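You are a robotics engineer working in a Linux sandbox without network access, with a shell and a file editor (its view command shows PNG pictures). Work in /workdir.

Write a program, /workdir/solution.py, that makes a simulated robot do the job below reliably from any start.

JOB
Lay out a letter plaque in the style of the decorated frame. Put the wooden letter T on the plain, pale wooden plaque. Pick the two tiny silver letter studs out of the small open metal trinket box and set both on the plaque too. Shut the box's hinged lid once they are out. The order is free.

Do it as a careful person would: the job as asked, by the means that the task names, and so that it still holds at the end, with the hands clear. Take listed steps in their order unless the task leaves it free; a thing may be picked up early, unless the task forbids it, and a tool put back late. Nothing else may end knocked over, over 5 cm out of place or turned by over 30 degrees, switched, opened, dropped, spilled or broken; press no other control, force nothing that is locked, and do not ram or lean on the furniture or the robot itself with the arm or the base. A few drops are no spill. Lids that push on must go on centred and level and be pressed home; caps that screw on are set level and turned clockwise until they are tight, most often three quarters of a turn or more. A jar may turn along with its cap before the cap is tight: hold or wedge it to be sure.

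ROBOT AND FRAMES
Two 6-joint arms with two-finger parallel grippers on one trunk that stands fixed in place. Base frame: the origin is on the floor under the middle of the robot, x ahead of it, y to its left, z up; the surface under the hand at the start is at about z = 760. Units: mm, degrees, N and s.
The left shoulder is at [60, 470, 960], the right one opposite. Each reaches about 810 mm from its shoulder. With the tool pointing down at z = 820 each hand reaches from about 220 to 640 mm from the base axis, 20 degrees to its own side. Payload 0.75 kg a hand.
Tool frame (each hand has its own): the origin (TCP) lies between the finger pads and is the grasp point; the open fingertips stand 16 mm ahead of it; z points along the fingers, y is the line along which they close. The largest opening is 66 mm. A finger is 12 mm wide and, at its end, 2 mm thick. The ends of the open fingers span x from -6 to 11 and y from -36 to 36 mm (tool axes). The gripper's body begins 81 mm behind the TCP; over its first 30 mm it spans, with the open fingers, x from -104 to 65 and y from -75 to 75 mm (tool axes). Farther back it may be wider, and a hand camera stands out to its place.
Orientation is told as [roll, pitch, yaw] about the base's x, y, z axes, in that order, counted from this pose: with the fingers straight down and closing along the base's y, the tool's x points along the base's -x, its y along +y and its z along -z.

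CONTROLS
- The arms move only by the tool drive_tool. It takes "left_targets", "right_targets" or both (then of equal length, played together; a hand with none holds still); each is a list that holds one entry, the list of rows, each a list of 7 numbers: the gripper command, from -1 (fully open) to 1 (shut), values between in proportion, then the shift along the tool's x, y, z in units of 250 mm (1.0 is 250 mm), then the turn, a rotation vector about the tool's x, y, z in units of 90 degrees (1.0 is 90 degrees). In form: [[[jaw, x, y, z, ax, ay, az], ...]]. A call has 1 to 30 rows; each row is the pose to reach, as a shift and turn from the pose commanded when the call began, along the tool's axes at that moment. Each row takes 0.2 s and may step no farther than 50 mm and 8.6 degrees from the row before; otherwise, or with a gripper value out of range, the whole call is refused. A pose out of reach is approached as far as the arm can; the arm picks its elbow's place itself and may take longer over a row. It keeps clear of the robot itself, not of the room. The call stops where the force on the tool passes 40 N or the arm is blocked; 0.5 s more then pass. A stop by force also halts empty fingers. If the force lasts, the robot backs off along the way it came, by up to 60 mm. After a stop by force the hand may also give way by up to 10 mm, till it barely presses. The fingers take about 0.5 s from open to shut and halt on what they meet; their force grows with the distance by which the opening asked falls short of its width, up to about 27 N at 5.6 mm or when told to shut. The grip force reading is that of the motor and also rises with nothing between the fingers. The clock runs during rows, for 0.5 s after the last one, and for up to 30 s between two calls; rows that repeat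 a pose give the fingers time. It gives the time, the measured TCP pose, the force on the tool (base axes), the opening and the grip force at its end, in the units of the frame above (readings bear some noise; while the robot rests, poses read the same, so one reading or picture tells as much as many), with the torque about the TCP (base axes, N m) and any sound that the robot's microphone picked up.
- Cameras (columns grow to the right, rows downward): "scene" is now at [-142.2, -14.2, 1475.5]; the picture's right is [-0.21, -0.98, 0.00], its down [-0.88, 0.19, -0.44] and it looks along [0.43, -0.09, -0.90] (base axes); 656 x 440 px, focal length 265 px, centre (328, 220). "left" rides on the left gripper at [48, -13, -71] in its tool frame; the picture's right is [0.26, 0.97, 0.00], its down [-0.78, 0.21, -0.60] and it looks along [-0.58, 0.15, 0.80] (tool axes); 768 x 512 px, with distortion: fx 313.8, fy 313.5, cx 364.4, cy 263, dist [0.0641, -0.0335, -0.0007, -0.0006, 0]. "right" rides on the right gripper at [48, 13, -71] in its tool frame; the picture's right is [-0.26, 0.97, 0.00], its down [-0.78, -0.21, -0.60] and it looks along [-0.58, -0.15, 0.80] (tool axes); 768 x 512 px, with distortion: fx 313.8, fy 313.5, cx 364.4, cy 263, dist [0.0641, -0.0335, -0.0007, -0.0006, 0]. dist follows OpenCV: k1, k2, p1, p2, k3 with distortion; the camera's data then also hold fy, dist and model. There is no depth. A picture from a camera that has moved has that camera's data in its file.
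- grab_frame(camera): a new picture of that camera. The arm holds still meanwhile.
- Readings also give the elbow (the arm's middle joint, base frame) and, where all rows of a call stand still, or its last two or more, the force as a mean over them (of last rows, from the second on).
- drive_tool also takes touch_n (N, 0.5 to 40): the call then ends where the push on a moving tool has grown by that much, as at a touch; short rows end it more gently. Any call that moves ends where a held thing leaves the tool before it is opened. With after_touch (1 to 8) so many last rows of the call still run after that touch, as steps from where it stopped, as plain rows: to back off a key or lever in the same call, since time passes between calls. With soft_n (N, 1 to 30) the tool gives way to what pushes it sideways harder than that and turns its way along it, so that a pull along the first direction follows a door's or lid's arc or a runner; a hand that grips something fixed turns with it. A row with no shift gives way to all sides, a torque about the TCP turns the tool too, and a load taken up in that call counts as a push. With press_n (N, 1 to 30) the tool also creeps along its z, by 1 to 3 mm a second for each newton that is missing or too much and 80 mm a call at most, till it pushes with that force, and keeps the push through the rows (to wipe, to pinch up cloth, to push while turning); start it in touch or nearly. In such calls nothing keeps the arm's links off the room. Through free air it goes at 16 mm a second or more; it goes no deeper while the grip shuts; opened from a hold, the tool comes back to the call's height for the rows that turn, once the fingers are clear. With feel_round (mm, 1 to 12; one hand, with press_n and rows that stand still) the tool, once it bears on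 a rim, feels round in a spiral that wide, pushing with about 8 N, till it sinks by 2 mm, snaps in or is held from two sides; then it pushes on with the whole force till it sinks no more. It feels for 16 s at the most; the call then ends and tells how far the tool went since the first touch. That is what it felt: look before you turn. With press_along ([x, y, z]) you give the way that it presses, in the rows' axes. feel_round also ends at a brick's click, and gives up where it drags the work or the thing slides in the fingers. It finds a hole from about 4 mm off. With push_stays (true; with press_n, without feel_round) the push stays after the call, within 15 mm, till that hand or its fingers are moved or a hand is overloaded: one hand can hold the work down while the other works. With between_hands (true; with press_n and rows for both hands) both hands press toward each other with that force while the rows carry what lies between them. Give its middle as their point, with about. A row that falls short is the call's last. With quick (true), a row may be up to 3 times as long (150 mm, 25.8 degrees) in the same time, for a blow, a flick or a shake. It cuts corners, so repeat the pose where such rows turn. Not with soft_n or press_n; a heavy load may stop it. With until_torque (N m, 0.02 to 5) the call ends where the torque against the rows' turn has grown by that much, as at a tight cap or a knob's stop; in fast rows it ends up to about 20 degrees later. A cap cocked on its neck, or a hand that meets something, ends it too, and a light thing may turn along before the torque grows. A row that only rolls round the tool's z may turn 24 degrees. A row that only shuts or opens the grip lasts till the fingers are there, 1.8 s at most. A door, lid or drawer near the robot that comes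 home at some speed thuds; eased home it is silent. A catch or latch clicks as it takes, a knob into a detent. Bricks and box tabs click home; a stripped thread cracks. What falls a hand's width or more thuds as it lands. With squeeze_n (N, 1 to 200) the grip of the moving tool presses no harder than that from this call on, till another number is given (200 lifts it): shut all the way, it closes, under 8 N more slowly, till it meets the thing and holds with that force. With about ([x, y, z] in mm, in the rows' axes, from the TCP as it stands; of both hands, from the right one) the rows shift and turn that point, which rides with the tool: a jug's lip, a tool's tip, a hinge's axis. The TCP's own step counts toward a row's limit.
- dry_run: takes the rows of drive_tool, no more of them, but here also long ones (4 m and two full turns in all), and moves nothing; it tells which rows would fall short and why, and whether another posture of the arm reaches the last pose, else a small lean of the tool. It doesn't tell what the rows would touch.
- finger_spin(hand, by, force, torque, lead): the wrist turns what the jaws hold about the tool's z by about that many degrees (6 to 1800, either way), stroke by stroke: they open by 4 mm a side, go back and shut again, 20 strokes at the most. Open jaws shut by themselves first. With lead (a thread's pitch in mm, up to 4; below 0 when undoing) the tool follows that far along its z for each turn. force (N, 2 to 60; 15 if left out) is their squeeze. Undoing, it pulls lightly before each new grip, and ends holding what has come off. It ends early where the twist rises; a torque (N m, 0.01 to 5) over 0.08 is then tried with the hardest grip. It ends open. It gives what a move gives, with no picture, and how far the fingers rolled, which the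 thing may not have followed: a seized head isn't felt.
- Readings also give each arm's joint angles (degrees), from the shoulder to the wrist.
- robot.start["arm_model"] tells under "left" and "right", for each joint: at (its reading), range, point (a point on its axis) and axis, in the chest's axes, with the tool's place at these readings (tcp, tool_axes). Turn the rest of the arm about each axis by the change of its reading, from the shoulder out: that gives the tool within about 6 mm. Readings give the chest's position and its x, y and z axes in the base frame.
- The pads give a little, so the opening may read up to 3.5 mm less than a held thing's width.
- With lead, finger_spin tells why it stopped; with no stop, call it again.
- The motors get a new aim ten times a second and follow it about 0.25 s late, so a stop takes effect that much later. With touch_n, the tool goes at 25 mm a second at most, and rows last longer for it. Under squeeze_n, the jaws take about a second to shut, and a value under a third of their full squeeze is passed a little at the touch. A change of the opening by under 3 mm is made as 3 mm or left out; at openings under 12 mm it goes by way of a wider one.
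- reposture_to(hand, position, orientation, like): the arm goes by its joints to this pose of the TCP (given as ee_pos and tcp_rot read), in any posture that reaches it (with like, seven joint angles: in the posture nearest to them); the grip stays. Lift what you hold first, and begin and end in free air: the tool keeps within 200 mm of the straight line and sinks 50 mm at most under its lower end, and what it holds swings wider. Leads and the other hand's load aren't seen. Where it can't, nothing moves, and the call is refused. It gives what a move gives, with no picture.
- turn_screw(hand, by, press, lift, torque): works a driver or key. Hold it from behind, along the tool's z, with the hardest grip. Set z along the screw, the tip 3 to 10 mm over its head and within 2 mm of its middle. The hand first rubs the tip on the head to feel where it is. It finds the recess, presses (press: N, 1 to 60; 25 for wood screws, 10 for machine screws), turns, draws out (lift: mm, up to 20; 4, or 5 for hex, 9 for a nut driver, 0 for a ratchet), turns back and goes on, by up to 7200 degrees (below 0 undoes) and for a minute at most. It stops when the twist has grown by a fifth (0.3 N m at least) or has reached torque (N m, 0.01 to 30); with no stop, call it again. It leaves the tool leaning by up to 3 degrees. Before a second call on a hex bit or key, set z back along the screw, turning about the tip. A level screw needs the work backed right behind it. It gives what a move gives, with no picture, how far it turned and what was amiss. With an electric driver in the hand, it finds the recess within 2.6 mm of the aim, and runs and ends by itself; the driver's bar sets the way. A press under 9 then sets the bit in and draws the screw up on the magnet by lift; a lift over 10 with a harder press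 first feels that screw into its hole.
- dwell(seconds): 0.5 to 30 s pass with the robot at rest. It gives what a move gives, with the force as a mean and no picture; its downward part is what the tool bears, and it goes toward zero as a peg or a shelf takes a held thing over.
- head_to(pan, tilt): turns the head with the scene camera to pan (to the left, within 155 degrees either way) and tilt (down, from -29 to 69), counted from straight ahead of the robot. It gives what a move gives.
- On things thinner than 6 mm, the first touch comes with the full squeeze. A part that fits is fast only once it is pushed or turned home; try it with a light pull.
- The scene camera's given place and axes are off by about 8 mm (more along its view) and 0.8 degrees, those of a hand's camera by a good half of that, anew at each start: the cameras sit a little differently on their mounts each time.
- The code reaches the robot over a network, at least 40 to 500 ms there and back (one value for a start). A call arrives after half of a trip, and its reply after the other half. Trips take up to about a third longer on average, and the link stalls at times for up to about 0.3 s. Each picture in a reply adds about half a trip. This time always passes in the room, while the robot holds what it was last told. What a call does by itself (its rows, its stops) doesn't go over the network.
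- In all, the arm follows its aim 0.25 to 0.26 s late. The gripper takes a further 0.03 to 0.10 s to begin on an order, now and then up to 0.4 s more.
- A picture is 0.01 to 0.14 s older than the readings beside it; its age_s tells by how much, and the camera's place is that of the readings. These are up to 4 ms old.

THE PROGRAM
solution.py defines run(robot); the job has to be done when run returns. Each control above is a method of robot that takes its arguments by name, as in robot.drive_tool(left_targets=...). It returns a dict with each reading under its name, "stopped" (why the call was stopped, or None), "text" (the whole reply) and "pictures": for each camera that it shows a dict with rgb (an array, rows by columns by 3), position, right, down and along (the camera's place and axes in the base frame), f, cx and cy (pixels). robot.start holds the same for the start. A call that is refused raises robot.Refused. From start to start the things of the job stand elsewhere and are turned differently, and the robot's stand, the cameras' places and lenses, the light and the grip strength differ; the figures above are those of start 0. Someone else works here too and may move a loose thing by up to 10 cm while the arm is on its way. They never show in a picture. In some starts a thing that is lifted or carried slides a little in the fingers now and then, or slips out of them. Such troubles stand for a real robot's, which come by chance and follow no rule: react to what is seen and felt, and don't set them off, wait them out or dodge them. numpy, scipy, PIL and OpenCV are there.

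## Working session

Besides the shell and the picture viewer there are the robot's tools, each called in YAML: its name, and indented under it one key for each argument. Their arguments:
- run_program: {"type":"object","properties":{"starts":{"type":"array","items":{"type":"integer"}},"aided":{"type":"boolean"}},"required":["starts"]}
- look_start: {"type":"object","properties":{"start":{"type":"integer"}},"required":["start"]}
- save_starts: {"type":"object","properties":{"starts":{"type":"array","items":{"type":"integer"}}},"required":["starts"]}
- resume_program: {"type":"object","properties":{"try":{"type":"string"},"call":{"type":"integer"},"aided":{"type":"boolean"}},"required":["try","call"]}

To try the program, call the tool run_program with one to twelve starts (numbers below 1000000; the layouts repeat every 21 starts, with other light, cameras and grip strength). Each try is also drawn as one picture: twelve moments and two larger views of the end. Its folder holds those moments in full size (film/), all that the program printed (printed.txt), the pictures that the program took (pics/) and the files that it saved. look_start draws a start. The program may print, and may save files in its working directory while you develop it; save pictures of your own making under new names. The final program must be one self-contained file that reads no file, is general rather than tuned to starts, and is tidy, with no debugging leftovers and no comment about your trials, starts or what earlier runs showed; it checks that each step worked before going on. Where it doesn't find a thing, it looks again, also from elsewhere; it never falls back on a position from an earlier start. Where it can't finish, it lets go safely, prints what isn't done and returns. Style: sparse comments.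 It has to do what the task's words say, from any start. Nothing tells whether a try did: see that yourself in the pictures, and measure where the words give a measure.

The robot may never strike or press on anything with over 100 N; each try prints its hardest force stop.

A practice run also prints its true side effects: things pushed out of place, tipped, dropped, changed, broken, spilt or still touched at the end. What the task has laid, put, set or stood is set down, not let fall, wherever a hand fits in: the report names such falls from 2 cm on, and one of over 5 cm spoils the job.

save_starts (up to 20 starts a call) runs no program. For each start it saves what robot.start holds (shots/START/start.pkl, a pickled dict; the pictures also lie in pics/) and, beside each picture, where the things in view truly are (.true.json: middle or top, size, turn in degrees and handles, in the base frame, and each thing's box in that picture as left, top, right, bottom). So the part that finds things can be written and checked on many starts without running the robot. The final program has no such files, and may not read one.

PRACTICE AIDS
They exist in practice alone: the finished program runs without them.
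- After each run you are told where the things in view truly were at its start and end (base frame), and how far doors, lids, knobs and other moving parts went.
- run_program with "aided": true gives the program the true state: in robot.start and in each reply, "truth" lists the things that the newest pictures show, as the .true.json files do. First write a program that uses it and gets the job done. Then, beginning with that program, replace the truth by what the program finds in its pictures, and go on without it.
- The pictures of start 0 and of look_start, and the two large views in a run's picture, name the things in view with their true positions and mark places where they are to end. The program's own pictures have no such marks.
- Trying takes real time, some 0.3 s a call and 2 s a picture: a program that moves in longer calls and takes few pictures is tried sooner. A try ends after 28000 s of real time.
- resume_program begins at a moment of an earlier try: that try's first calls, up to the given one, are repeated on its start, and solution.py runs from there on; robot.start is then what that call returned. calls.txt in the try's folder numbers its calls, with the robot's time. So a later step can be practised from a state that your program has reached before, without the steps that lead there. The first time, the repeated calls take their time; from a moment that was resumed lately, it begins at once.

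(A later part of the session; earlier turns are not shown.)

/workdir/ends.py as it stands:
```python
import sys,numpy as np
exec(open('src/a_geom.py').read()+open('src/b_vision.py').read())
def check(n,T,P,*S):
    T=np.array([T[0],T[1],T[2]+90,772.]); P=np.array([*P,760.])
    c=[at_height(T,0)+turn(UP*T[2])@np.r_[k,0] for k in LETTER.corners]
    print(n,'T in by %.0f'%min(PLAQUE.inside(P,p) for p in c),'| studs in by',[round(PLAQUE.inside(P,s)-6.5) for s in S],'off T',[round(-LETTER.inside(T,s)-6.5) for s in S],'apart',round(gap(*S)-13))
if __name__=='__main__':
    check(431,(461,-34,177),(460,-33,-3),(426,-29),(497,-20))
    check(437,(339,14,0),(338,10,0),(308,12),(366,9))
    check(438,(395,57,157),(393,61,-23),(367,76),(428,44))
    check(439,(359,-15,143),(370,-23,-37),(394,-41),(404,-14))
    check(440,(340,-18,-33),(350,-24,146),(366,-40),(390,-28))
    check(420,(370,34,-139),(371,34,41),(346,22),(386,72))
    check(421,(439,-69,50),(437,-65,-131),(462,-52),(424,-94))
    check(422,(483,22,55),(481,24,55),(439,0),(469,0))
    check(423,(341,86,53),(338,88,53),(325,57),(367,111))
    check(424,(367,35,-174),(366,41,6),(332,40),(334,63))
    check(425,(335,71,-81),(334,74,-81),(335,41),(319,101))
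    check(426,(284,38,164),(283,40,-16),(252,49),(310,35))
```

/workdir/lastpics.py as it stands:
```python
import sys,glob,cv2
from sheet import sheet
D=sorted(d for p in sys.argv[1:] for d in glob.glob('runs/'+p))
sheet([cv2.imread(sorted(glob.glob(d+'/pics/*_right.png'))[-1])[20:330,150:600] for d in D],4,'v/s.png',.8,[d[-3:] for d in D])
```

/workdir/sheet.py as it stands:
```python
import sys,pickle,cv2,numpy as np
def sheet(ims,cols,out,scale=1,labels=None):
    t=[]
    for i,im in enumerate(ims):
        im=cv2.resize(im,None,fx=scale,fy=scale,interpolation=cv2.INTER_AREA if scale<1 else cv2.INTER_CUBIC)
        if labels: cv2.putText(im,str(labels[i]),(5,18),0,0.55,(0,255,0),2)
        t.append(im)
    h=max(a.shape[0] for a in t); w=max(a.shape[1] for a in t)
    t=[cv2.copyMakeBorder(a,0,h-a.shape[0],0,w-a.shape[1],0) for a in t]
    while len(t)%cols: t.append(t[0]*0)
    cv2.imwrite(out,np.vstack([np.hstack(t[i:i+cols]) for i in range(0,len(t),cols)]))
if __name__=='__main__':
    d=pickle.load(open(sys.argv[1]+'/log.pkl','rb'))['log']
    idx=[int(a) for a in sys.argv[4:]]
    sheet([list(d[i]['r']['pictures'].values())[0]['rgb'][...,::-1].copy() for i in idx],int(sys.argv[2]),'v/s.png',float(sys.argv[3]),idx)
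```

```bash
cd /workdir && python lastpics.py '032_*' && python - <<'E'
from ends import check
check(641,(447,-34,177),(460,-32,-3),(487,-22),(491,-48))
check(642,(347,149,99),(348,148,99),(360,125),(345,106))
check(643,(362,28,58),(362,28,58),(343,-2),(379,66))
check(644,(366,-50,0),(364,-49,0),(333,-50),(394,-54))
check(646,(407,17,-14),(406,19,166),(373,25),(367,-1))
check(647,(337,11,1),(337,12,1),(306,4),(364,6))
check(648,(396,61,157),(397,60,-23),(367,75),(429,46))
check(649,(358,-14,143),(372,-24,-38),(400,-31),(385,-46))
E
for s in 639 649 650; do echo == $s; cat runs/032_start$s/printed.txt; done
```

```text
641 T in by 5 | studs in by [25, 22] off T [25, 15] apart 13
642 T in by 7 | studs in by [28, 12] off T [11, 14] apart 11
643 T in by 8 | studs in by [18, 12] off T [16, 15] apart 64
644 T in by 6 | studs in by [22, 24] off T [15, 14] apart 48
646 T in by 6 | studs in by [20, 7] off T [16, 20] apart 14
647 T in by 7 | studs in by [22, 27] off T [17, 12] apart 45
648 T in by 7 | studs in by [20, 19] off T [16, 16] apart 55
649 T in by 6 | studs in by [24, 27] off T [29, 13] apart 8
== 639
Done.
== 649
Setback: the letter T is not where it was
Done.
== 650
Setback: the letter T is not where it was
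Done.
```

View /workdir/v/s.png

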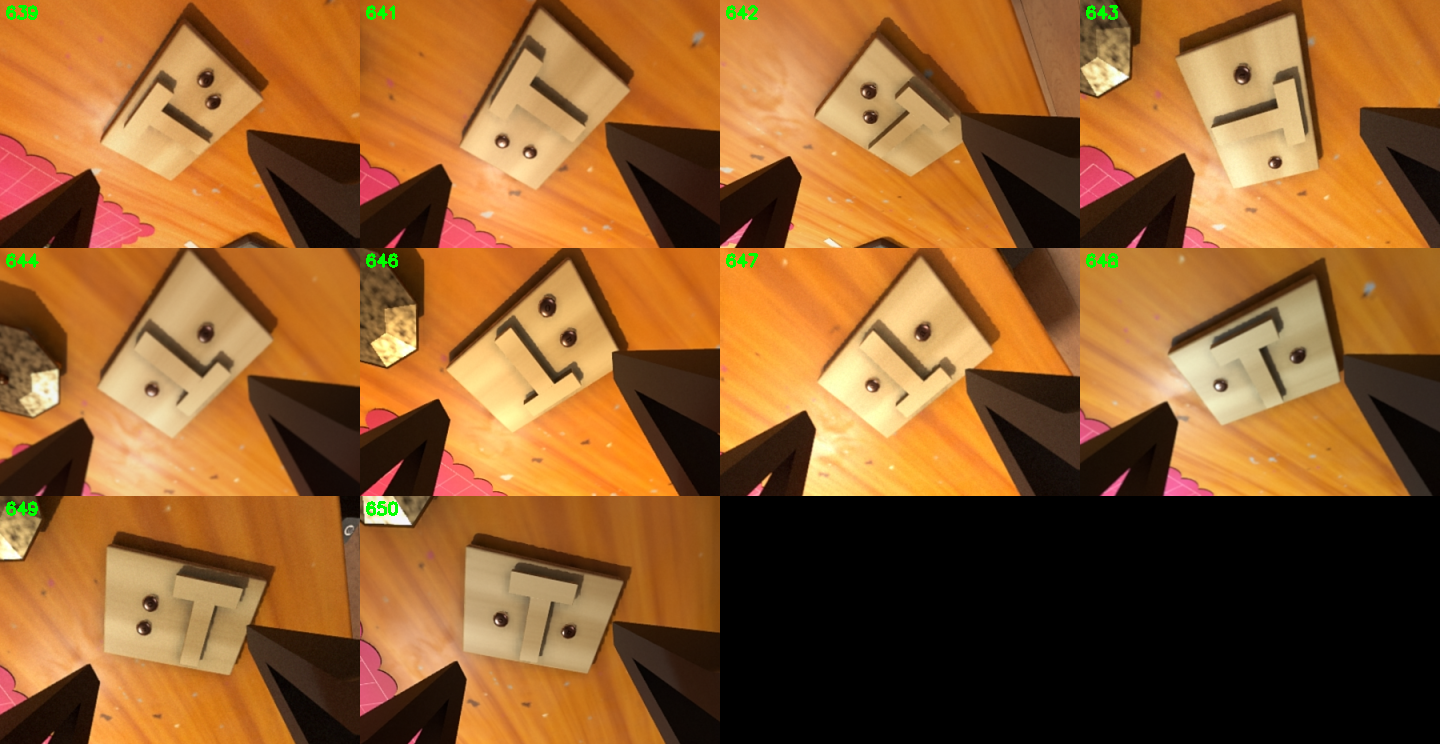

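```bash
cd /workdir && for s in 649 650; do ls runs/032_start$s/pics | grep png | head -14 | tr '\n' ' '; echo; done; python - <<'E'
import glob,cv2
from sheet import sheet
ims=[];lab=[]
for s in (649,650):
    F=sorted(glob.glob(f'runs/032_start{s}/pics/*.png'))[:12]
    for f in F:
        im=cv2.imread(f); ims.append(cv2.resize(im,(768,512))); lab.append(str(s)+' '+f.split('/')[-1][:-4])
sheet(ims,6,'v/s2.png',.42,lab)
E
```

```text
000_left.png 000_right.png 000_scene.png 008_scene.png 010_scene.png 012_scene.png 016_right.png 017_right.png 021_right.png 024_right.png 029_scene.png 033_left.png 034_left.png 038_left.png 
000_left.png 000_right.png 000_scene.png 009_scene.png 011_scene.png 013_scene.png 017_right.png 018_right.png 022_right.png 024_right.png 030_scene.png 034_left.png 035_left.png 039_left.png 
```

View /workdir/v/s2.png

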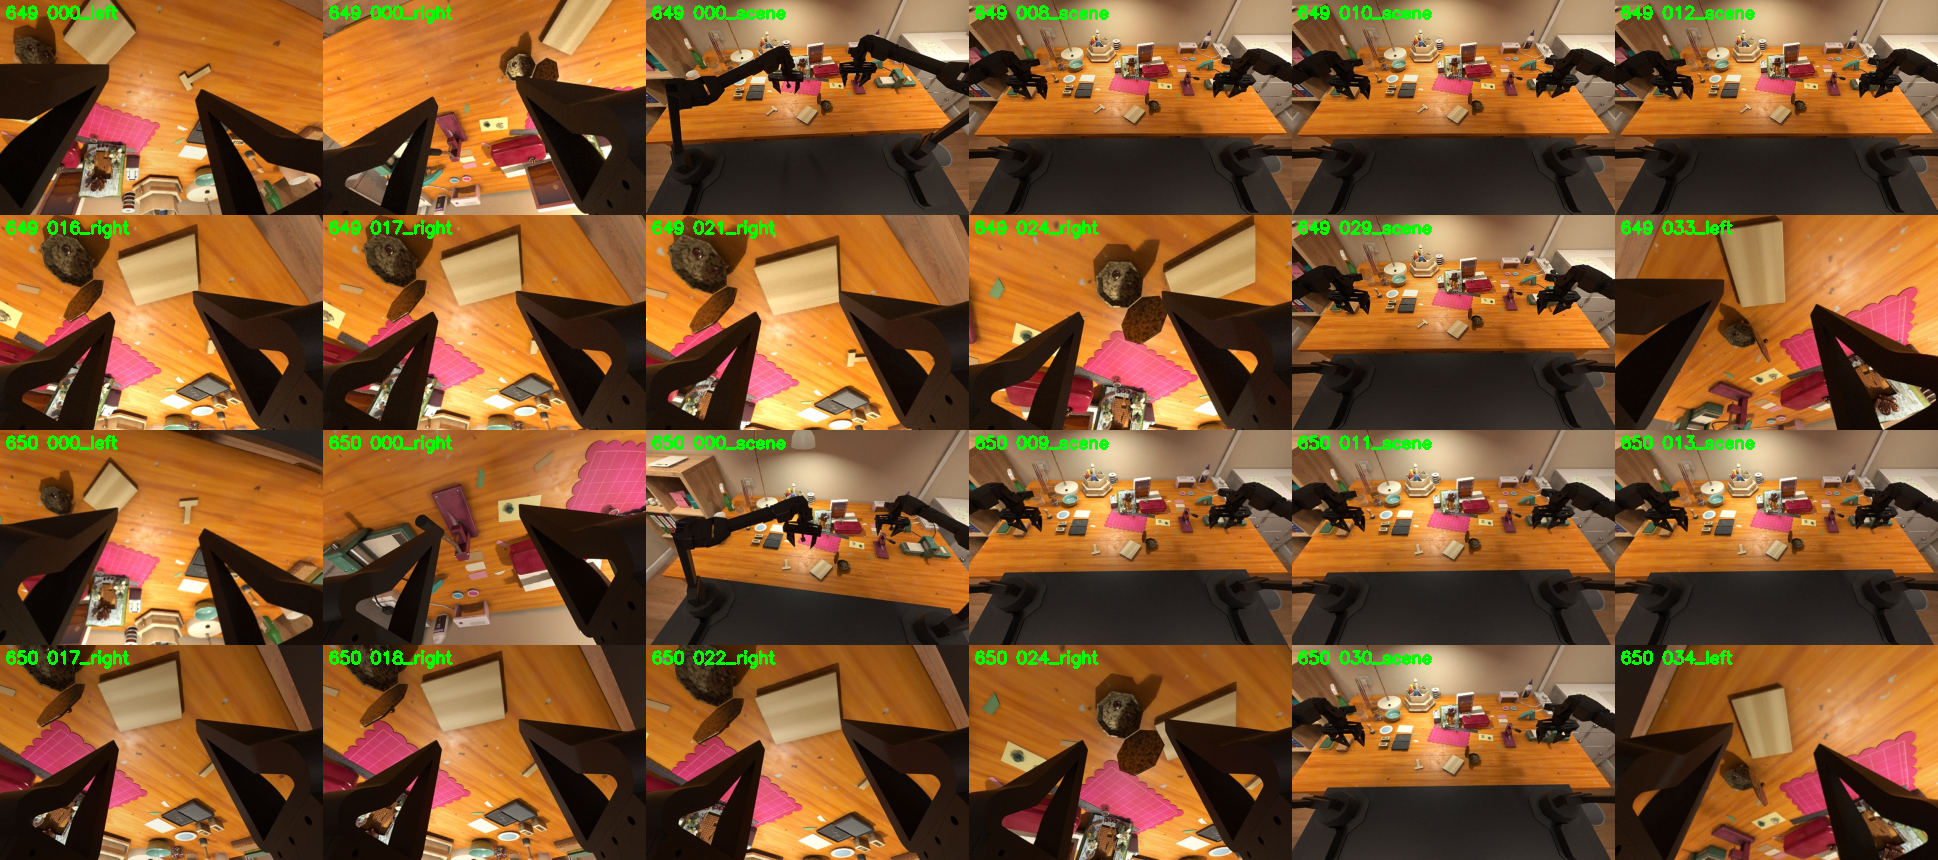

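```bash
cd /workdir && sed -n 1,560p solution.py
```

```text
"""Lay out the letter plaque: the T and both studs onto the plaque, then shut the trinket box.

The arms' readings are off by several degrees, so every step is steered by the hand's own
camera, which is first located from the fingertips and levelled from the plaque's outline.
"""
import contextlib
import itertools

import cv2
import numpy as np
from scipy.ndimage import map_coordinates
from scipy.spatial.transform import Rotation

UP = np.array([0., 0., 1.])
DOWN = np.diag([-1., 1., -1.])
TABLE = 760.
PLAQUE_TOP = TABLE + 12
BOX_FLOOR = TABLE + 9
LEANING = TABLE + 8.5  # about the middle of a thing that leans on the plaque's edge
HINGE_OUT, HINGE_Z, LID_OPEN = 36.8, TABLE + 21, 105.
STUD_RADIUS, STUD_HEIGHT = 6.5, 3.
LETTER_BALANCE = 8.6  # from the T's middle to its centre of mass
PINCH = np.array([2.5, 0., 16.2])  # middle of the fingertips, tool frame
FULL_OPENING = 66.
STEADY = np.diag([.01, .01, .1]) ** 2  # the doubt about a camera that a fit is not to move
ASKEW = np.diag([15., 15., 4.]) ** 2  # the doubt that lets a fit follow a leaning thing
CARRY, ABOVE_ALL, HIGH = TABLE + 37, TABLE + 125, TABLE + 195


class Failed(Exception):
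    pass


def turn(vector):
    return Rotation.from_rotvec(vector, degrees=True).as_matrix()


def rotvec(R):
    return Rotation.from_matrix(R).as_rotvec(degrees=True)


def unit(v):
    return v / (np.linalg.norm(v, axis=-1, keepdims=True) + 1e-12)


def wrap(angle, period=360):
    return (angle + period / 2) % period - period / 2


def heading(yaw):
    return np.array([np.cos(np.radians(yaw)), np.sin(np.radians(yaw)), 0.])


def bearing(v):
    return np.degrees(np.arctan2(v[1], v[0]))


def at_height(p, z):
    return np.array([p[0], p[1], z], float)


def gap(a, b):
    return np.hypot(a[0] - b[0], a[1] - b[1])


def attitude(yaw, lean=(0., 0., 0.)):
    """Fingers down and the camera looking towards yaw, then leant by a level rotation vector."""
    return turn(lean) @ turn(UP * yaw) @ DOWN


def yaw_and_lean(R):
    axis = np.cross(-UP, R[:, 2])
    lean = unit(axis) * np.degrees(np.arctan2(np.linalg.norm(axis), -R[2, 2]))
    return bearing(-turn(-lean) @ R[:, 0]), lean


def solve(misfit, x, mean, prior, scale, rounds=4):
    """Gauss-Newton with Cauchy weights on the misfits; prior is an information matrix."""
    for _ in range(rounds):
        r = misfit(x)
        J = np.stack([(misfit(x + d) - r) / .01 for d in .01 * np.eye(len(x))], 1)
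        w = 1 / (1 + (r / scale) ** 2)
        info = J.T @ (J * w[:, None]) + prior
        x = x - np.linalg.solve(info, J.T @ (w * r) + prior @ (x - mean))
    return x, misfit(x), info


# ---------------------------------------------------------------- seeing

class Shape:
    """A flat outline, counter-clockwise. A pose is (x, y, yaw, height of what it lies on)."""

    def __init__(self, name, corners, height, period, channel, tone, step):
        self.name, self.corners = name, np.array(corners, float)
        self.height, self.period, self.channel = height, period, channel
        self.tone = tone  # its brightness in red against the desk's
        self.radius = np.linalg.norm(self.corners, axis=1).max()
        points, along = [], []
        for a, b in zip(self.corners, np.roll(self.corners, -1, 0)):
            length = np.linalg.norm(b - a)
            for t in np.linspace(1.8, length - 1.8, round(length / step)):
                points.append([*(a + unit(b - a) * t), 0.])
                along.append([*unit(b - a), 0.])
        self.points, self.along = np.array(points), np.array(along)
        self.out = np.cross(self.along, UP)

    def image(self, view, base):
        """Colour sets a thing off from the desk; on the plaque only its shading does."""
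        return getattr(view, self.channel) if base < PLAQUE_TOP else view.light

    def outline(self, pose):
        R = turn(UP * pose[2]).T
        return self.points @ R + at_height(pose, pose[3] + self.height), self.along @ R, self.out @ R

    def inside(self, pose, point):
        """How far a point lies inside the outline; negative outside."""
        local = turn(UP * -pose[2]) @ at_height(np.subtract(point[:2], pose[:2]), 0)
        return cv2.pointPolygonTest(self.corners.astype(np.float32), (float(local[0]), float(local[1])), True)


PLAQUE = Shape('the plaque', [(60, 42.5), (-60, 42.5), (-60, -42.5), (60, -42.5)], 12., 180, 'pale', 1.1, 4.)
LETTER = Shape('the letter T', [(35, -25), (35, 25), (20, 25), (20, 8), (-35, 8), (-35, -8), (20, -8), (20, -25)],
               8., 360, 'pale', 1.1, 2.5)
BOX = Shape('the box', [38 * heading(a)[:2] for a in np.arange(22.5, 360, 45)], 20., 45, 'drab', .36, 2.5)


def lid_outline(box, angle):
    """The lid's edge; the box's yaw points to its hinge."""
    n = heading(box[2])
    cos, sin = heading(angle)[:2]
    R = np.stack([n * cos - UP * sin, np.cross(UP, n), n * sin + UP * cos])
    hinge = at_height(box, HINGE_Z) + HINGE_OUT * n
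    return hinge + (1.05 * BOX.points - [42, 0, 2.7]) @ R, BOX.along @ R, BOX.out @ R


class View:
    def __init__(self, picture):
        self.rgb = np.asarray(picture['rgb'], np.float32)
        axes = np.stack([picture['right'], picture['down'], picture['along']], 1)
        self.pose = np.array(picture['position'], float), Rotation.from_matrix(axes).as_matrix()
        self.focal = np.array([picture['f'], picture.get('fy', picture['f'])])
        self.centre = np.array([picture['cx'], picture['cy']])
        self.dist = np.zeros(5) if picture.get('dist') is None else picture['dist']
        r, g, b = cv2.split(cv2.GaussianBlur(self.rgb, (0, 0), .7) + 4)
        # Colour ratios hardly change in shadow; the desk is a strong orange.
        self.pale = (g + .7 * b) / r
        self.drab = ((g + b) / 2 - r) / (r + 60) * 1.5
        self.dark = -r / 255
        self.light = 1.5 * np.log(r + g + b + 20)
        self.free = np.zeros(r.shape, np.float32)
        self.free[4:-4, 4:-4] = 1

    def project(self, X, pose=None):
        p, R = pose or self.pose
        q = (X - p) @ R
        z = np.maximum(q[..., 2], 1.)
        x, y = q[..., 0] / z, q[..., 1] / z
        r2 = np.minimum(x * x + y * y, 2.6)
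        k1, k2, p1, p2, k3 = self.dist
        k = 1 + r2 * (k1 + r2 * (k2 + r2 * k3))
        bent = [x * k + 2 * p1 * x * y + p2 * (r2 + 2 * x * x), y * k + p1 * (r2 + 2 * y * y) + 2 * p2 * x * y]
        return np.stack(bent, -1) * self.focal + self.centre

    @staticmethod
    def sample(image, uv):
        return map_coordinates(image, [uv[..., 1], uv[..., 0]], order=1)

    def hide(self, X, pose=None):
        hull = cv2.convexHull(np.clip(self.project(X, pose), -9999, 9999).astype(np.int32))
        cv2.fillConvexPoly(self.free, hull, 0)
        cv2.polylines(self.free, [hull], True, 0, 7)

    def from_above(self, image, centre, z, half, res):
        """The level plane z as seen from above: columns run along x, rows along y."""
        g = np.arange(-round(half / res), round(half / res) + 1) * res
        X = np.stack(np.broadcast_arrays(centre[0] + g[None, :], centre[1] + g[:, None], z), -1)
        u, v = cv2.split(self.project(X).astype(np.float32))
        return cv2.remap(image, u, v, cv2.INTER_LINEAR), cv2.remap(self.free, u, v, cv2.INTER_LINEAR) > .99, g

    def edges(self, image, outline, reach, pose=None, least=.05):
        """For each outline point, the nearby place where the image drops outwards."""
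        X, along, out = outline
        u = self.project(X, pose)
        t = unit(self.project(X + .5 * along, pose) - u)
        n = t[:, ::-1] * [1, -1]
        n *= np.sign(((self.project(X + .5 * out, pose) - u) * n).sum(1))[:, None]
        s = np.arange(-reach - 1, reach + 1.01, .5)
        uv = u[:, None] + n[:, None] * s[None, :, None]
        value = sum(self.sample(image, uv + k * t[:, None]) for k in (-1.5, 0, 1.5)) / 3
        free = self.sample(self.free, uv) > .99
        drop = (value[:, :-4] - value[:, 4:]) * (free[:, :-4] & free[:, 4:])
        k = (drop * (1 - .3 * (s[2:-2] / reach) ** 2)).argmax(1)
        i, j = np.arange(len(u)), np.clip(k, 1, drop.shape[1] - 2)
        a, b, c = drop[i, j - 1], drop[i, j], drop[i, j + 1]
        offset = s[2:-2][j] + .5 * np.clip(.5 * (a - c) / np.minimum(a - 2 * b + c, -1e-9), -1, 1)
        seen = free[:, len(s) // 2 - 3] & free[:, len(s) // 2 + 3]
        return u + n * offset[:, None], n, seen & (b > least) & (j == k), seen


def finger_outline():
    """The silhouette of the open fingertips, tool frame."""
    X, along, out = [], [], []
    for s in (-1, 1):
        front, back = (np.array([x, s * (FULL_OPENING / 2 + .3), PINCH[2]]) for x in (7.5, -2.4))
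        for origin, step, span, outward in (
                (back, front - back, (.15, .85), (0, 0, 1)),
                (front + [0, 2 * s, 0], np.array([.24, .335 * s, -1]), (2, 24), (1, s, 0)),
                (back, np.array([-.33, .09 * s, -1]), (2, 34), (-1, 0, 0))):
            for t in np.linspace(*span, 13):
                X.append(origin + t * step)
                along.append(unit(step))
                out.append(outward)
    return np.array(X), np.array(along), np.array(out, float)


def fit_mount(view, mount):
    """The camera's true place on the hand, and the share of the fingers' outline that agrees."""
    outline = finger_outline()
    prior = np.diag(np.array([6, 6, 6, .3, .3, .3]) ** -2.)

    def pose(x):
        return mount[0] + x[:3], turn(x[3:]) @ mount[1]

    fits = []
    for slide in (0, -7, 7, -14, 14):
        x = np.r_[slide * mount[1][:, 2], 0, 0, 0]
        for reach in (24, 16, 10, 6, 3, 3):
            e, n, ok, _ = view.edges(view.dark, outline, reach, pose(x))
            x, r, _ = solve(lambda x: ((view.project(outline[0][ok], pose(x)) - e[ok]) * n[ok]).sum(1),
                            x, 0, prior, max(.5, reach / 5))
        fits.append((pose(x), (abs(r) < 1).sum() / len(ok)))
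        if fits[-1][1] > .92:
            break
    return max(fits, key=lambda fit: fit[1])


def hide_fingers(view, mount, opening):
    for s in (-1, 1):
        def cut(z, xs, ys):
            return [(x, s * (opening / 2 + y), z) for x in xs for y in ys]

        tip, middle = cut(PINCH[2], (-2.4, 7.5), (0, 2.3)), cut(-18, (-14, 15.8), (3, 14))
        root = cut(-45, (-23, 23), (5, 26))
        for part in (tip + middle, middle + root, cut(-28, (-17, 18), (4, 24)) + root + cut(-45, (-20, 20), (50,))):
            view.hide(np.array(part, float), mount)


def candidates(view, shape, centre, half, base, count, res=2.):
    """The poses within half of centre at which the picture's gradients best follow the outline."""
    image, free, g = view.from_above(shape.image(view, base), centre, base + shape.height, half + shape.radius, res)
    free = cv2.erode(free.astype(np.uint8), np.ones((3, 3)))
    slopes = [cv2.Sobel(image, cv2.CV_32F, i, 1 - i, scale=.125) * free for i in (1, 0)]
    slopes = [cv2.GaussianBlur(s / (np.hypot(*slopes) + .03), (0, 0), 1.2) for s in slopes]
    r = int(shape.radius / res) + 2
    yaws = np.arange(0, shape.period, 7.5)
    scores = np.zeros((len(yaws), *image.shape), np.float32)
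    for score, yaw in zip(scores, yaws):
        X, _, out = shape.outline((0, 0, yaw, 0))
        for k, slope in enumerate(slopes):
            kernel = np.zeros((2 * r + 1, 2 * r + 1), np.float32)
            np.add.at(kernel, tuple(np.round(X[:, 1::-1] / res).astype(int).T + r), -out[:, k] / len(X))
            score += cv2.filter2D(slope, -1, kernel, borderType=cv2.BORDER_CONSTANT)
    scores *= np.hypot(g[:, None], g[None, :]) < half
    found = []
    for _ in range(count):
        k, i, j = np.unravel_index(scores.argmax(), scores.shape)
        found.append(np.array([centre[0] + g[j], centre[1] + g[i], yaws[k], base]))
        scores[abs(wrap(yaws - yaws[k], shape.period)) < 25, max(i - 5, 0):i + 6, max(j - 5, 0):j + 6] = 0
    return found


class Fit:
    """An outline fitted to a picture, together with the camera's tilt about pivot and its height."""

    def __init__(self, view, shape, guess, pivot, doubt, reaches=(16, 10, 6, 4, 3), spread=50.):
        def camera(x):
            R = turn([x[3], x[4], 0.])
            return pivot + UP * x[5] + R @ (view.pose[0] - pivot), R @ view.pose[1]

        def outline(x):
            return shape.outline((*x[:3], guess[3]))

        blur = 1.8 ** 2  # px^2 a point; the errors along one side are not independent
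        prior = np.eye(6) / spread ** 2 * blur
        prior[3:, 3:] = np.linalg.inv(doubt) * blur
        x = mean = np.r_[guess[:3], 0, 0, 0]
        for reach in reaches:
            e, n, ok, seen = view.edges(shape.image(view, guess[3]), outline(x), reach, camera(x))
            x, r, info = solve(lambda x: ((view.project(outline(x)[0][ok], camera(x)) - e[ok]) * n[ok]).sum(1),
                               x, mean, prior, max(.7, reach / 4))
        cov = np.linalg.inv(info) * blur
        self.pose, self.camera = np.r_[x[:3], guess[3]], camera(x)
        self.correction, self.doubt = x[3:], cov[3:, 3:]
        self.seen = seen.mean()
        half_mm = .5 * view.focal[0] / np.linalg.norm(outline(x)[0].mean(0) - view.pose[0])
        self.match = (abs(r) < max(1.2, half_mm)).sum() / max(seen.sum(), 1)
        self.score = self.match * self.seen ** .5
        self.plausible = x[3:] @ np.linalg.solve(doubt, x[3:]) < 30
        self.firm = self.plausible and self.seen > .3 and np.diag(np.linalg.inv(info[:3, :3])).max() * blur < 2


def locate(view, shape, near, half, pivot, doubt):
    """The fit of a shape that still lies at the pose near, else the best within half of it, or None."""
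    fit = Fit(view, shape, near, pivot, doubt, spread=4.)
    if fit.plausible and fit.match > .8 and fit.seen > .2 and gap(fit.pose, near) < 12:
        return fit
    fits = [fit] + [Fit(view, shape, guess, pivot, doubt) for guess in candidates(view, shape, near, half, near[3], 4)]
    return max((f for f in fits if f.firm and f.match > .65), key=lambda f: f.score, default=None)


def sightings(view, shape):
    """The poses at which a picture of the whole desk may show the shape, the likeliest first."""
    def likeness(fit):
        edge, _, out = shape.outline(fit.pose)
        inner, outer = (np.median(view.sample(view.rgb[..., 0], view.project(edge + d * out))) for d in (-5, 8))
        return fit.match - abs(inner / (outer + 1) - shape.tone)

    fits = [Fit(view, shape, guess, view.pose[0], STEADY, (3, 2, 2))
            for guess in candidates(view, shape, (400, 0), 400, TABLE, 8, 2.5)]
    return [fit.pose for fit in sorted(fits, key=likeness, reverse=True)]


def best_fit(view, shape, near, half, base, doubt, reaches):
    fits = [Fit(view, shape, guess, at_height(guess, base + shape.height), doubt, reaches)
            for guess in candidates(view, shape, near, half, base, 4, 1.5)]
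    return max(fits, key=lambda fit: fit.score)


def find_leaning(view, shape, near, half, expected=False):
    fit = best_fit(view, shape, near, half, LEANING, ASKEW, (16, 10, 6, 4, 3))
    sure = fit.match > .5 if expected else fit.match > .74 and np.hypot(*fit.correction[:2]) > 6
    return fit.pose if sure and fit.seen > .45 else None


def find_lid(view, box):
    """The box's pose with its yaw towards the hinge, or None if no open lid shows."""
    def agreement(pose, angle):
        outline = lid_outline(pose, angle)
        e, _, ok, _ = view.edges(view.dark, outline, 4, least=.08)
        return (ok * (1 - (np.linalg.norm(e - view.project(outline[0]), axis=1) / 6) ** 2)).mean()

    poses = [box + [0, 0, k, 0] for k in range(0, 360, 45)]
    scores = [max(agreement(pose, angle) for angle in range(75, 112, 2)) for pose in poses]
    return poses[np.argmax(scores)] if max(scores) > .48 else None


def pinkness(rgb, free, res):
    """How much pinker a stud-sized disc is than what lies round it; on the box's mottled floor only hue tells."""
    k = np.arange(-round(11 / res), round(11 / res) + 1) * res
    radius, angle = np.hypot(k[:, None], k[None, :]), np.degrees(np.arctan2(k[:, None], k[None, :]))

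    def hue(region):
        kernel = (region / region.sum()).astype(np.float32)
        share = cv2.filter2D(free, -1, kernel)
        total = abs(cv2.filter2D(rgb * free[..., None], -1, kernel))
        red, green, blue = cv2.split(total / (share[..., None] + 1e-3) + 2)
        return (red + blue) / (2 * green), share

    disc, round_it = radius < STUD_RADIUS - .3, (radius > STUD_RADIUS + .8) & (radius < 10.5)
    whole, share = hue(disc)
    whole_step, steps = whole - hue(round_it)[0], []
    for a in range(0, 360, 60):
        sector = abs(wrap(angle - a)) <= 45
        inner, outer = hue(disc & sector & (radius > 3)), hue(round_it & sector)
        steps.append(np.where((inner[1] > .3) & (outer[1] > .3), inner[0] - outer[0], whole_step))
    return (np.mean(steps, 0) + np.sort(steps, 0)[1]) / 2 * (share > .6)


def roundness(rgb, free, res, on_desk):
    """The share of a stud-sized circle that shows as an edge; on the desk, as one from dull to vivid."""
    red, green, blue = cv2.split(rgb)
    channel = np.maximum(red - 1.5 * np.minimum(green, blue), 0) if on_desk else blue
    light = cv2.GaussianBlur(np.log(channel + 8), (0, 0), .75 / res)
    dx, dy = (cv2.Sobel(light, cv2.CV_32F, i, 1 - i, scale=.125 / res) for i in (1, 0))
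    slope, agree, seen = np.hypot(dx, dy) + 1e-6, 0., 0.
    for a in range(0, 360, 10):
        out = heading(a)[:2]
        rise = dx * out[0] + dy * out[1]
        vote = np.dstack([np.clip((rise if on_desk else abs(rise)) / .1, 0, 1) * (rise / slope) ** 16 * free, free])
        vote = np.max([np.roll(vote, -np.round(out[::-1] * r / res).astype(int), (0, 1)) for r in (5.5, 6, 6.5, 7)], 0)
        agree, seen = agree + vote[..., 0], seen + vote[..., 1]
    like_paint = on_desk and cv2.GaussianBlur(green, (0, 0), 2.5 / res) > cv2.GaussianBlur(green, (0, 0), 8 / res)
    return agree / np.maximum(seen, 28) - .15 * like_paint


def find_studs(view, centre, half, base, expected=False, res=.5):
    """The studs that lie at that height within half of centre, the clearest first."""
    rgb, free, g = view.from_above(view.rgb, centre, base + STUD_HEIGHT - .5, half + 12, res)
    patch = rgb, free.astype(np.float32), res
    score = pinkness(*patch) if base == BOX_FLOOR else roundness(*patch, base == TABLE)
    least = {BOX_FLOOR: .075, TABLE: .61}.get(base, .67)
    score = cv2.GaussianBlur(score, (0, 0), .5 / res) * (np.hypot(g[:, None], g[None, :]) < half)
    found = []
    while score.max() > least * (.75 if expected else 1):
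        i, j = np.unravel_index(score.argmax(), score.shape)
        found.append(np.array([centre[0] + g[j], centre[1] + g[i], base]))
        score[np.hypot(g[:, None] - g[i], g[None, :] - g[j]) < 11] = 0
    return found


# ---------------------------------------------------------------- moving

class Chain:
    """An arm's kinematics in the frame of its readings."""
    JOINTS = [0, 1, 3, 4, 5, 6]

    def __init__(self, start, side):
        model = start['arm_model'][side]
        chest, origin = np.array(start['chest axes']), np.array(start['chest position'])
        self.rest = np.array(model['at'])[self.JOINTS]
        self.points = np.array(model['point'])[self.JOINTS] @ chest + origin
        self.axes = unit(np.array(model['axis'])[self.JOINTS] @ chest)
        self.tcp = model['tcp'] @ chest + origin
        self.tool = Rotation.from_matrix((model['tool_axes'] @ chest).T).as_matrix()

    def forward(self, q):
        R, t, axes, points = np.eye(3), np.zeros(3), [], []
        for axis, point, D in zip(self.axes, self.points, turn(self.axes * (q - self.rest)[:, None])):
            axes.append(R @ axis)
            points.append(R @ point + t)
            R, t = R @ D, t + R @ (point - D @ point)
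        p = R @ self.tcp + t
        return p, R @ self.tool, np.c_[np.radians(np.cross(axes, p - points)), axes].T

    def inverse(self, p, R, q):
        for _ in range(40):
            at, axes, J = self.forward(q)
            error = np.r_[p - at, rotvec(R @ axes.T)]
            if abs(error).max() < .01:
                return q
            step = np.linalg.solve(J.T @ J + 1e-3 * np.eye(6), J.T @ error)
            q = q + step * min(1, 10 / abs(step).max())
        raise Failed('a pose is out of reach')


def clearance(pose, opening, points, load=0.):
    """The least distance from the points to the fingers, a held thing of that radius, the camera and the body."""
    x, y, z = ((points - pose[0]) @ attitude(*pose[1:])).T
    up, y = -z, abs(y)
    parts = ((abs(x + .045 * up) - 5 - .285 * up, y - opening / 2 - 2.3 - .36 * up, -up),
             (np.hypot(x, y) - load, abs(up - 4) - 4),
             (abs(x - 50) - 28, y - 42, 68 - up),
             (abs(x + 22) - 85, y - 75, 97 - up))
    return min((np.linalg.norm(np.maximum(d, 0), axis=0) + np.minimum(np.max(d, 0), 0)).min() for d in parts)


def raised(pose, height):
    return pose[0] + UP * height, *pose[1:]


class Arm:
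    """Poses are those of the fingertips, as (tip, yaw, lean), corrected by what the camera saw."""
    TRAIL = np.array([.15, 1.2, .35, .1, .15, .15])  # degrees by which friction holds each joint back
    AT_REST = np.array([0, .6, 0, 0, 0, 0])
    REACH, WRIST = 566., 216.  # with a straighter elbow, friction reads as a large force
    RANGE = 750.  # how far from the shoulder the hand's camera can look closely

    def __init__(self, robot, side):
        self.robot, self.side, self.reply = robot, side, robot.start
        self.chain = Chain(robot.start, side)
        self.shoulder = self.chain.points[1]
        self.trail = self.AT_REST
        self.grip = FULL_OPENING
        self.load = None  # the hull of what is held, tool frame
        self.tilt, self.shift = np.eye(3), np.zeros(3)
        self.doubt = np.diag([5., 5., 6.]) ** 2
        self.calibrated = self.parked = False
        (p, R), (eye, axes) = self.reading(), View(robot.start['pictures'][side]).pose
        self.mount = R.T @ (eye - p), R.T @ axes
        self.view = self.source = self.last_held = None

    def reading(self):
        R = Rotation.from_euler('xyz', self.reply[self.side + '_tcp_rot'], degrees=True).as_matrix()
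        return np.array(self.reply[self.side + '_ee_pos']), R @ DOWN

    def joints(self):
        return self.chain.inverse(*self.reading(), np.array(self.reply[self.side + '_joint angles'])[Chain.JOINTS])

    def tool(self):
        p, R = self.reading()
        return p + self.shift, self.tilt @ R

    @property
    def pose(self):
        p, R = self.tool()
        return p + R @ PINCH, *yaw_and_lean(R)

    @property
    def tip(self):
        return self.pose[0]

    @property
    def opening(self):
        return self.reply[self.side + '_grip_width']

    def outward(self, point):
        return bearing(point[:2] - self.shoulder[:2])

    def twist(self, tip, yaw):
        """The last joint's share of a yaw."""
        return wrap(yaw - self.outward(tip))

    def reaches(self, pose):
        wrist = pose[0] - self.shift - self.WRIST * self.tilt.T @ attitude(*pose[1:])[:, 2]
        return np.linalg.norm(wrist - self.shoulder) < self.REACH

    def first_in_reach(self, point, pose_for):
        axis = np.cross(heading(self.outward(point)), UP)
        for angle in range(0, 37, 2):
            pose = pose_for(axis * angle)
            if self.reaches(pose) or np.linalg.norm(pose[2]) > 35:
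                break
        return pose

    def stance(self, tip, yaw, lean=0.):
        """That pose, leant outwards no more than reaching it takes."""
        return self.first_in_reach(tip, lambda more: (tip, yaw, lean + more))

    def vantage(self, point, z, yaw):
        """A pose at height z from which the point shows above the fingertips, or beside what they hold."""
        aside = 0 if self.load is None else .55 * np.sign(self.mount[0][1])

        def pose_for(lean):
            R = attitude(yaw, lean)
            eye, ray = R @ (self.mount[0] - PINCH), R @ self.mount[1] @ [aside, -.3, 1]
            return point - eye - ray * (point[2] - z - eye[2]) / ray[2], yaw, lean

        return self.first_in_reach(point, pose_for)

    def between(self, a, b, t):
        tip = a[0] + t * (b[0] - a[0])
        twist = (1 - t) * self.twist(*a[:2]) + t * self.twist(*b[:2])
        return tip, self.outward(tip) + twist, (1 - t) * a[2] + t * b[2]

    def drive(self, rows):
        rows = [[1 - 2 * self.grip / FULL_OPENING, *map(float, row)] for row in rows]
        self.reply = self.robot.drive_tool(**{self.side + '_targets': [rows]})
        return self.reply['stopped']

        if opening != self.grip:
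            self.grip, self.load = opening, None
            self.drive(np.zeros((4, 6)))

    def grasp(self, pose, hull, least, most):
        self.set_grip(0)
        if not least < self.opening < most:
            raise Failed('the grasp missed')
        self.load = PINCH + (hull - pose[0]) @ attitude(*pose[1:])
        self.source, self.last_held = pose, self.tip

    def follow(self, path):
        """Runs through the poses, one a row, leading each joint by its friction. Tells of a stop."""
        start, q, trail = self.pose, self.joints(), self.trail
        aims = [q + self.TRAIL * trail]
        for tip, yaw, lean in path:
            R = attitude(yaw, lean)
            q, before = self.chain.inverse(tip - R @ PINCH - self.shift, self.tilt.T @ R, q), q
            trail = np.clip(trail + (q - before) / .1, -1, 1)
            aims.append(q + self.TRAIL * trail)
```

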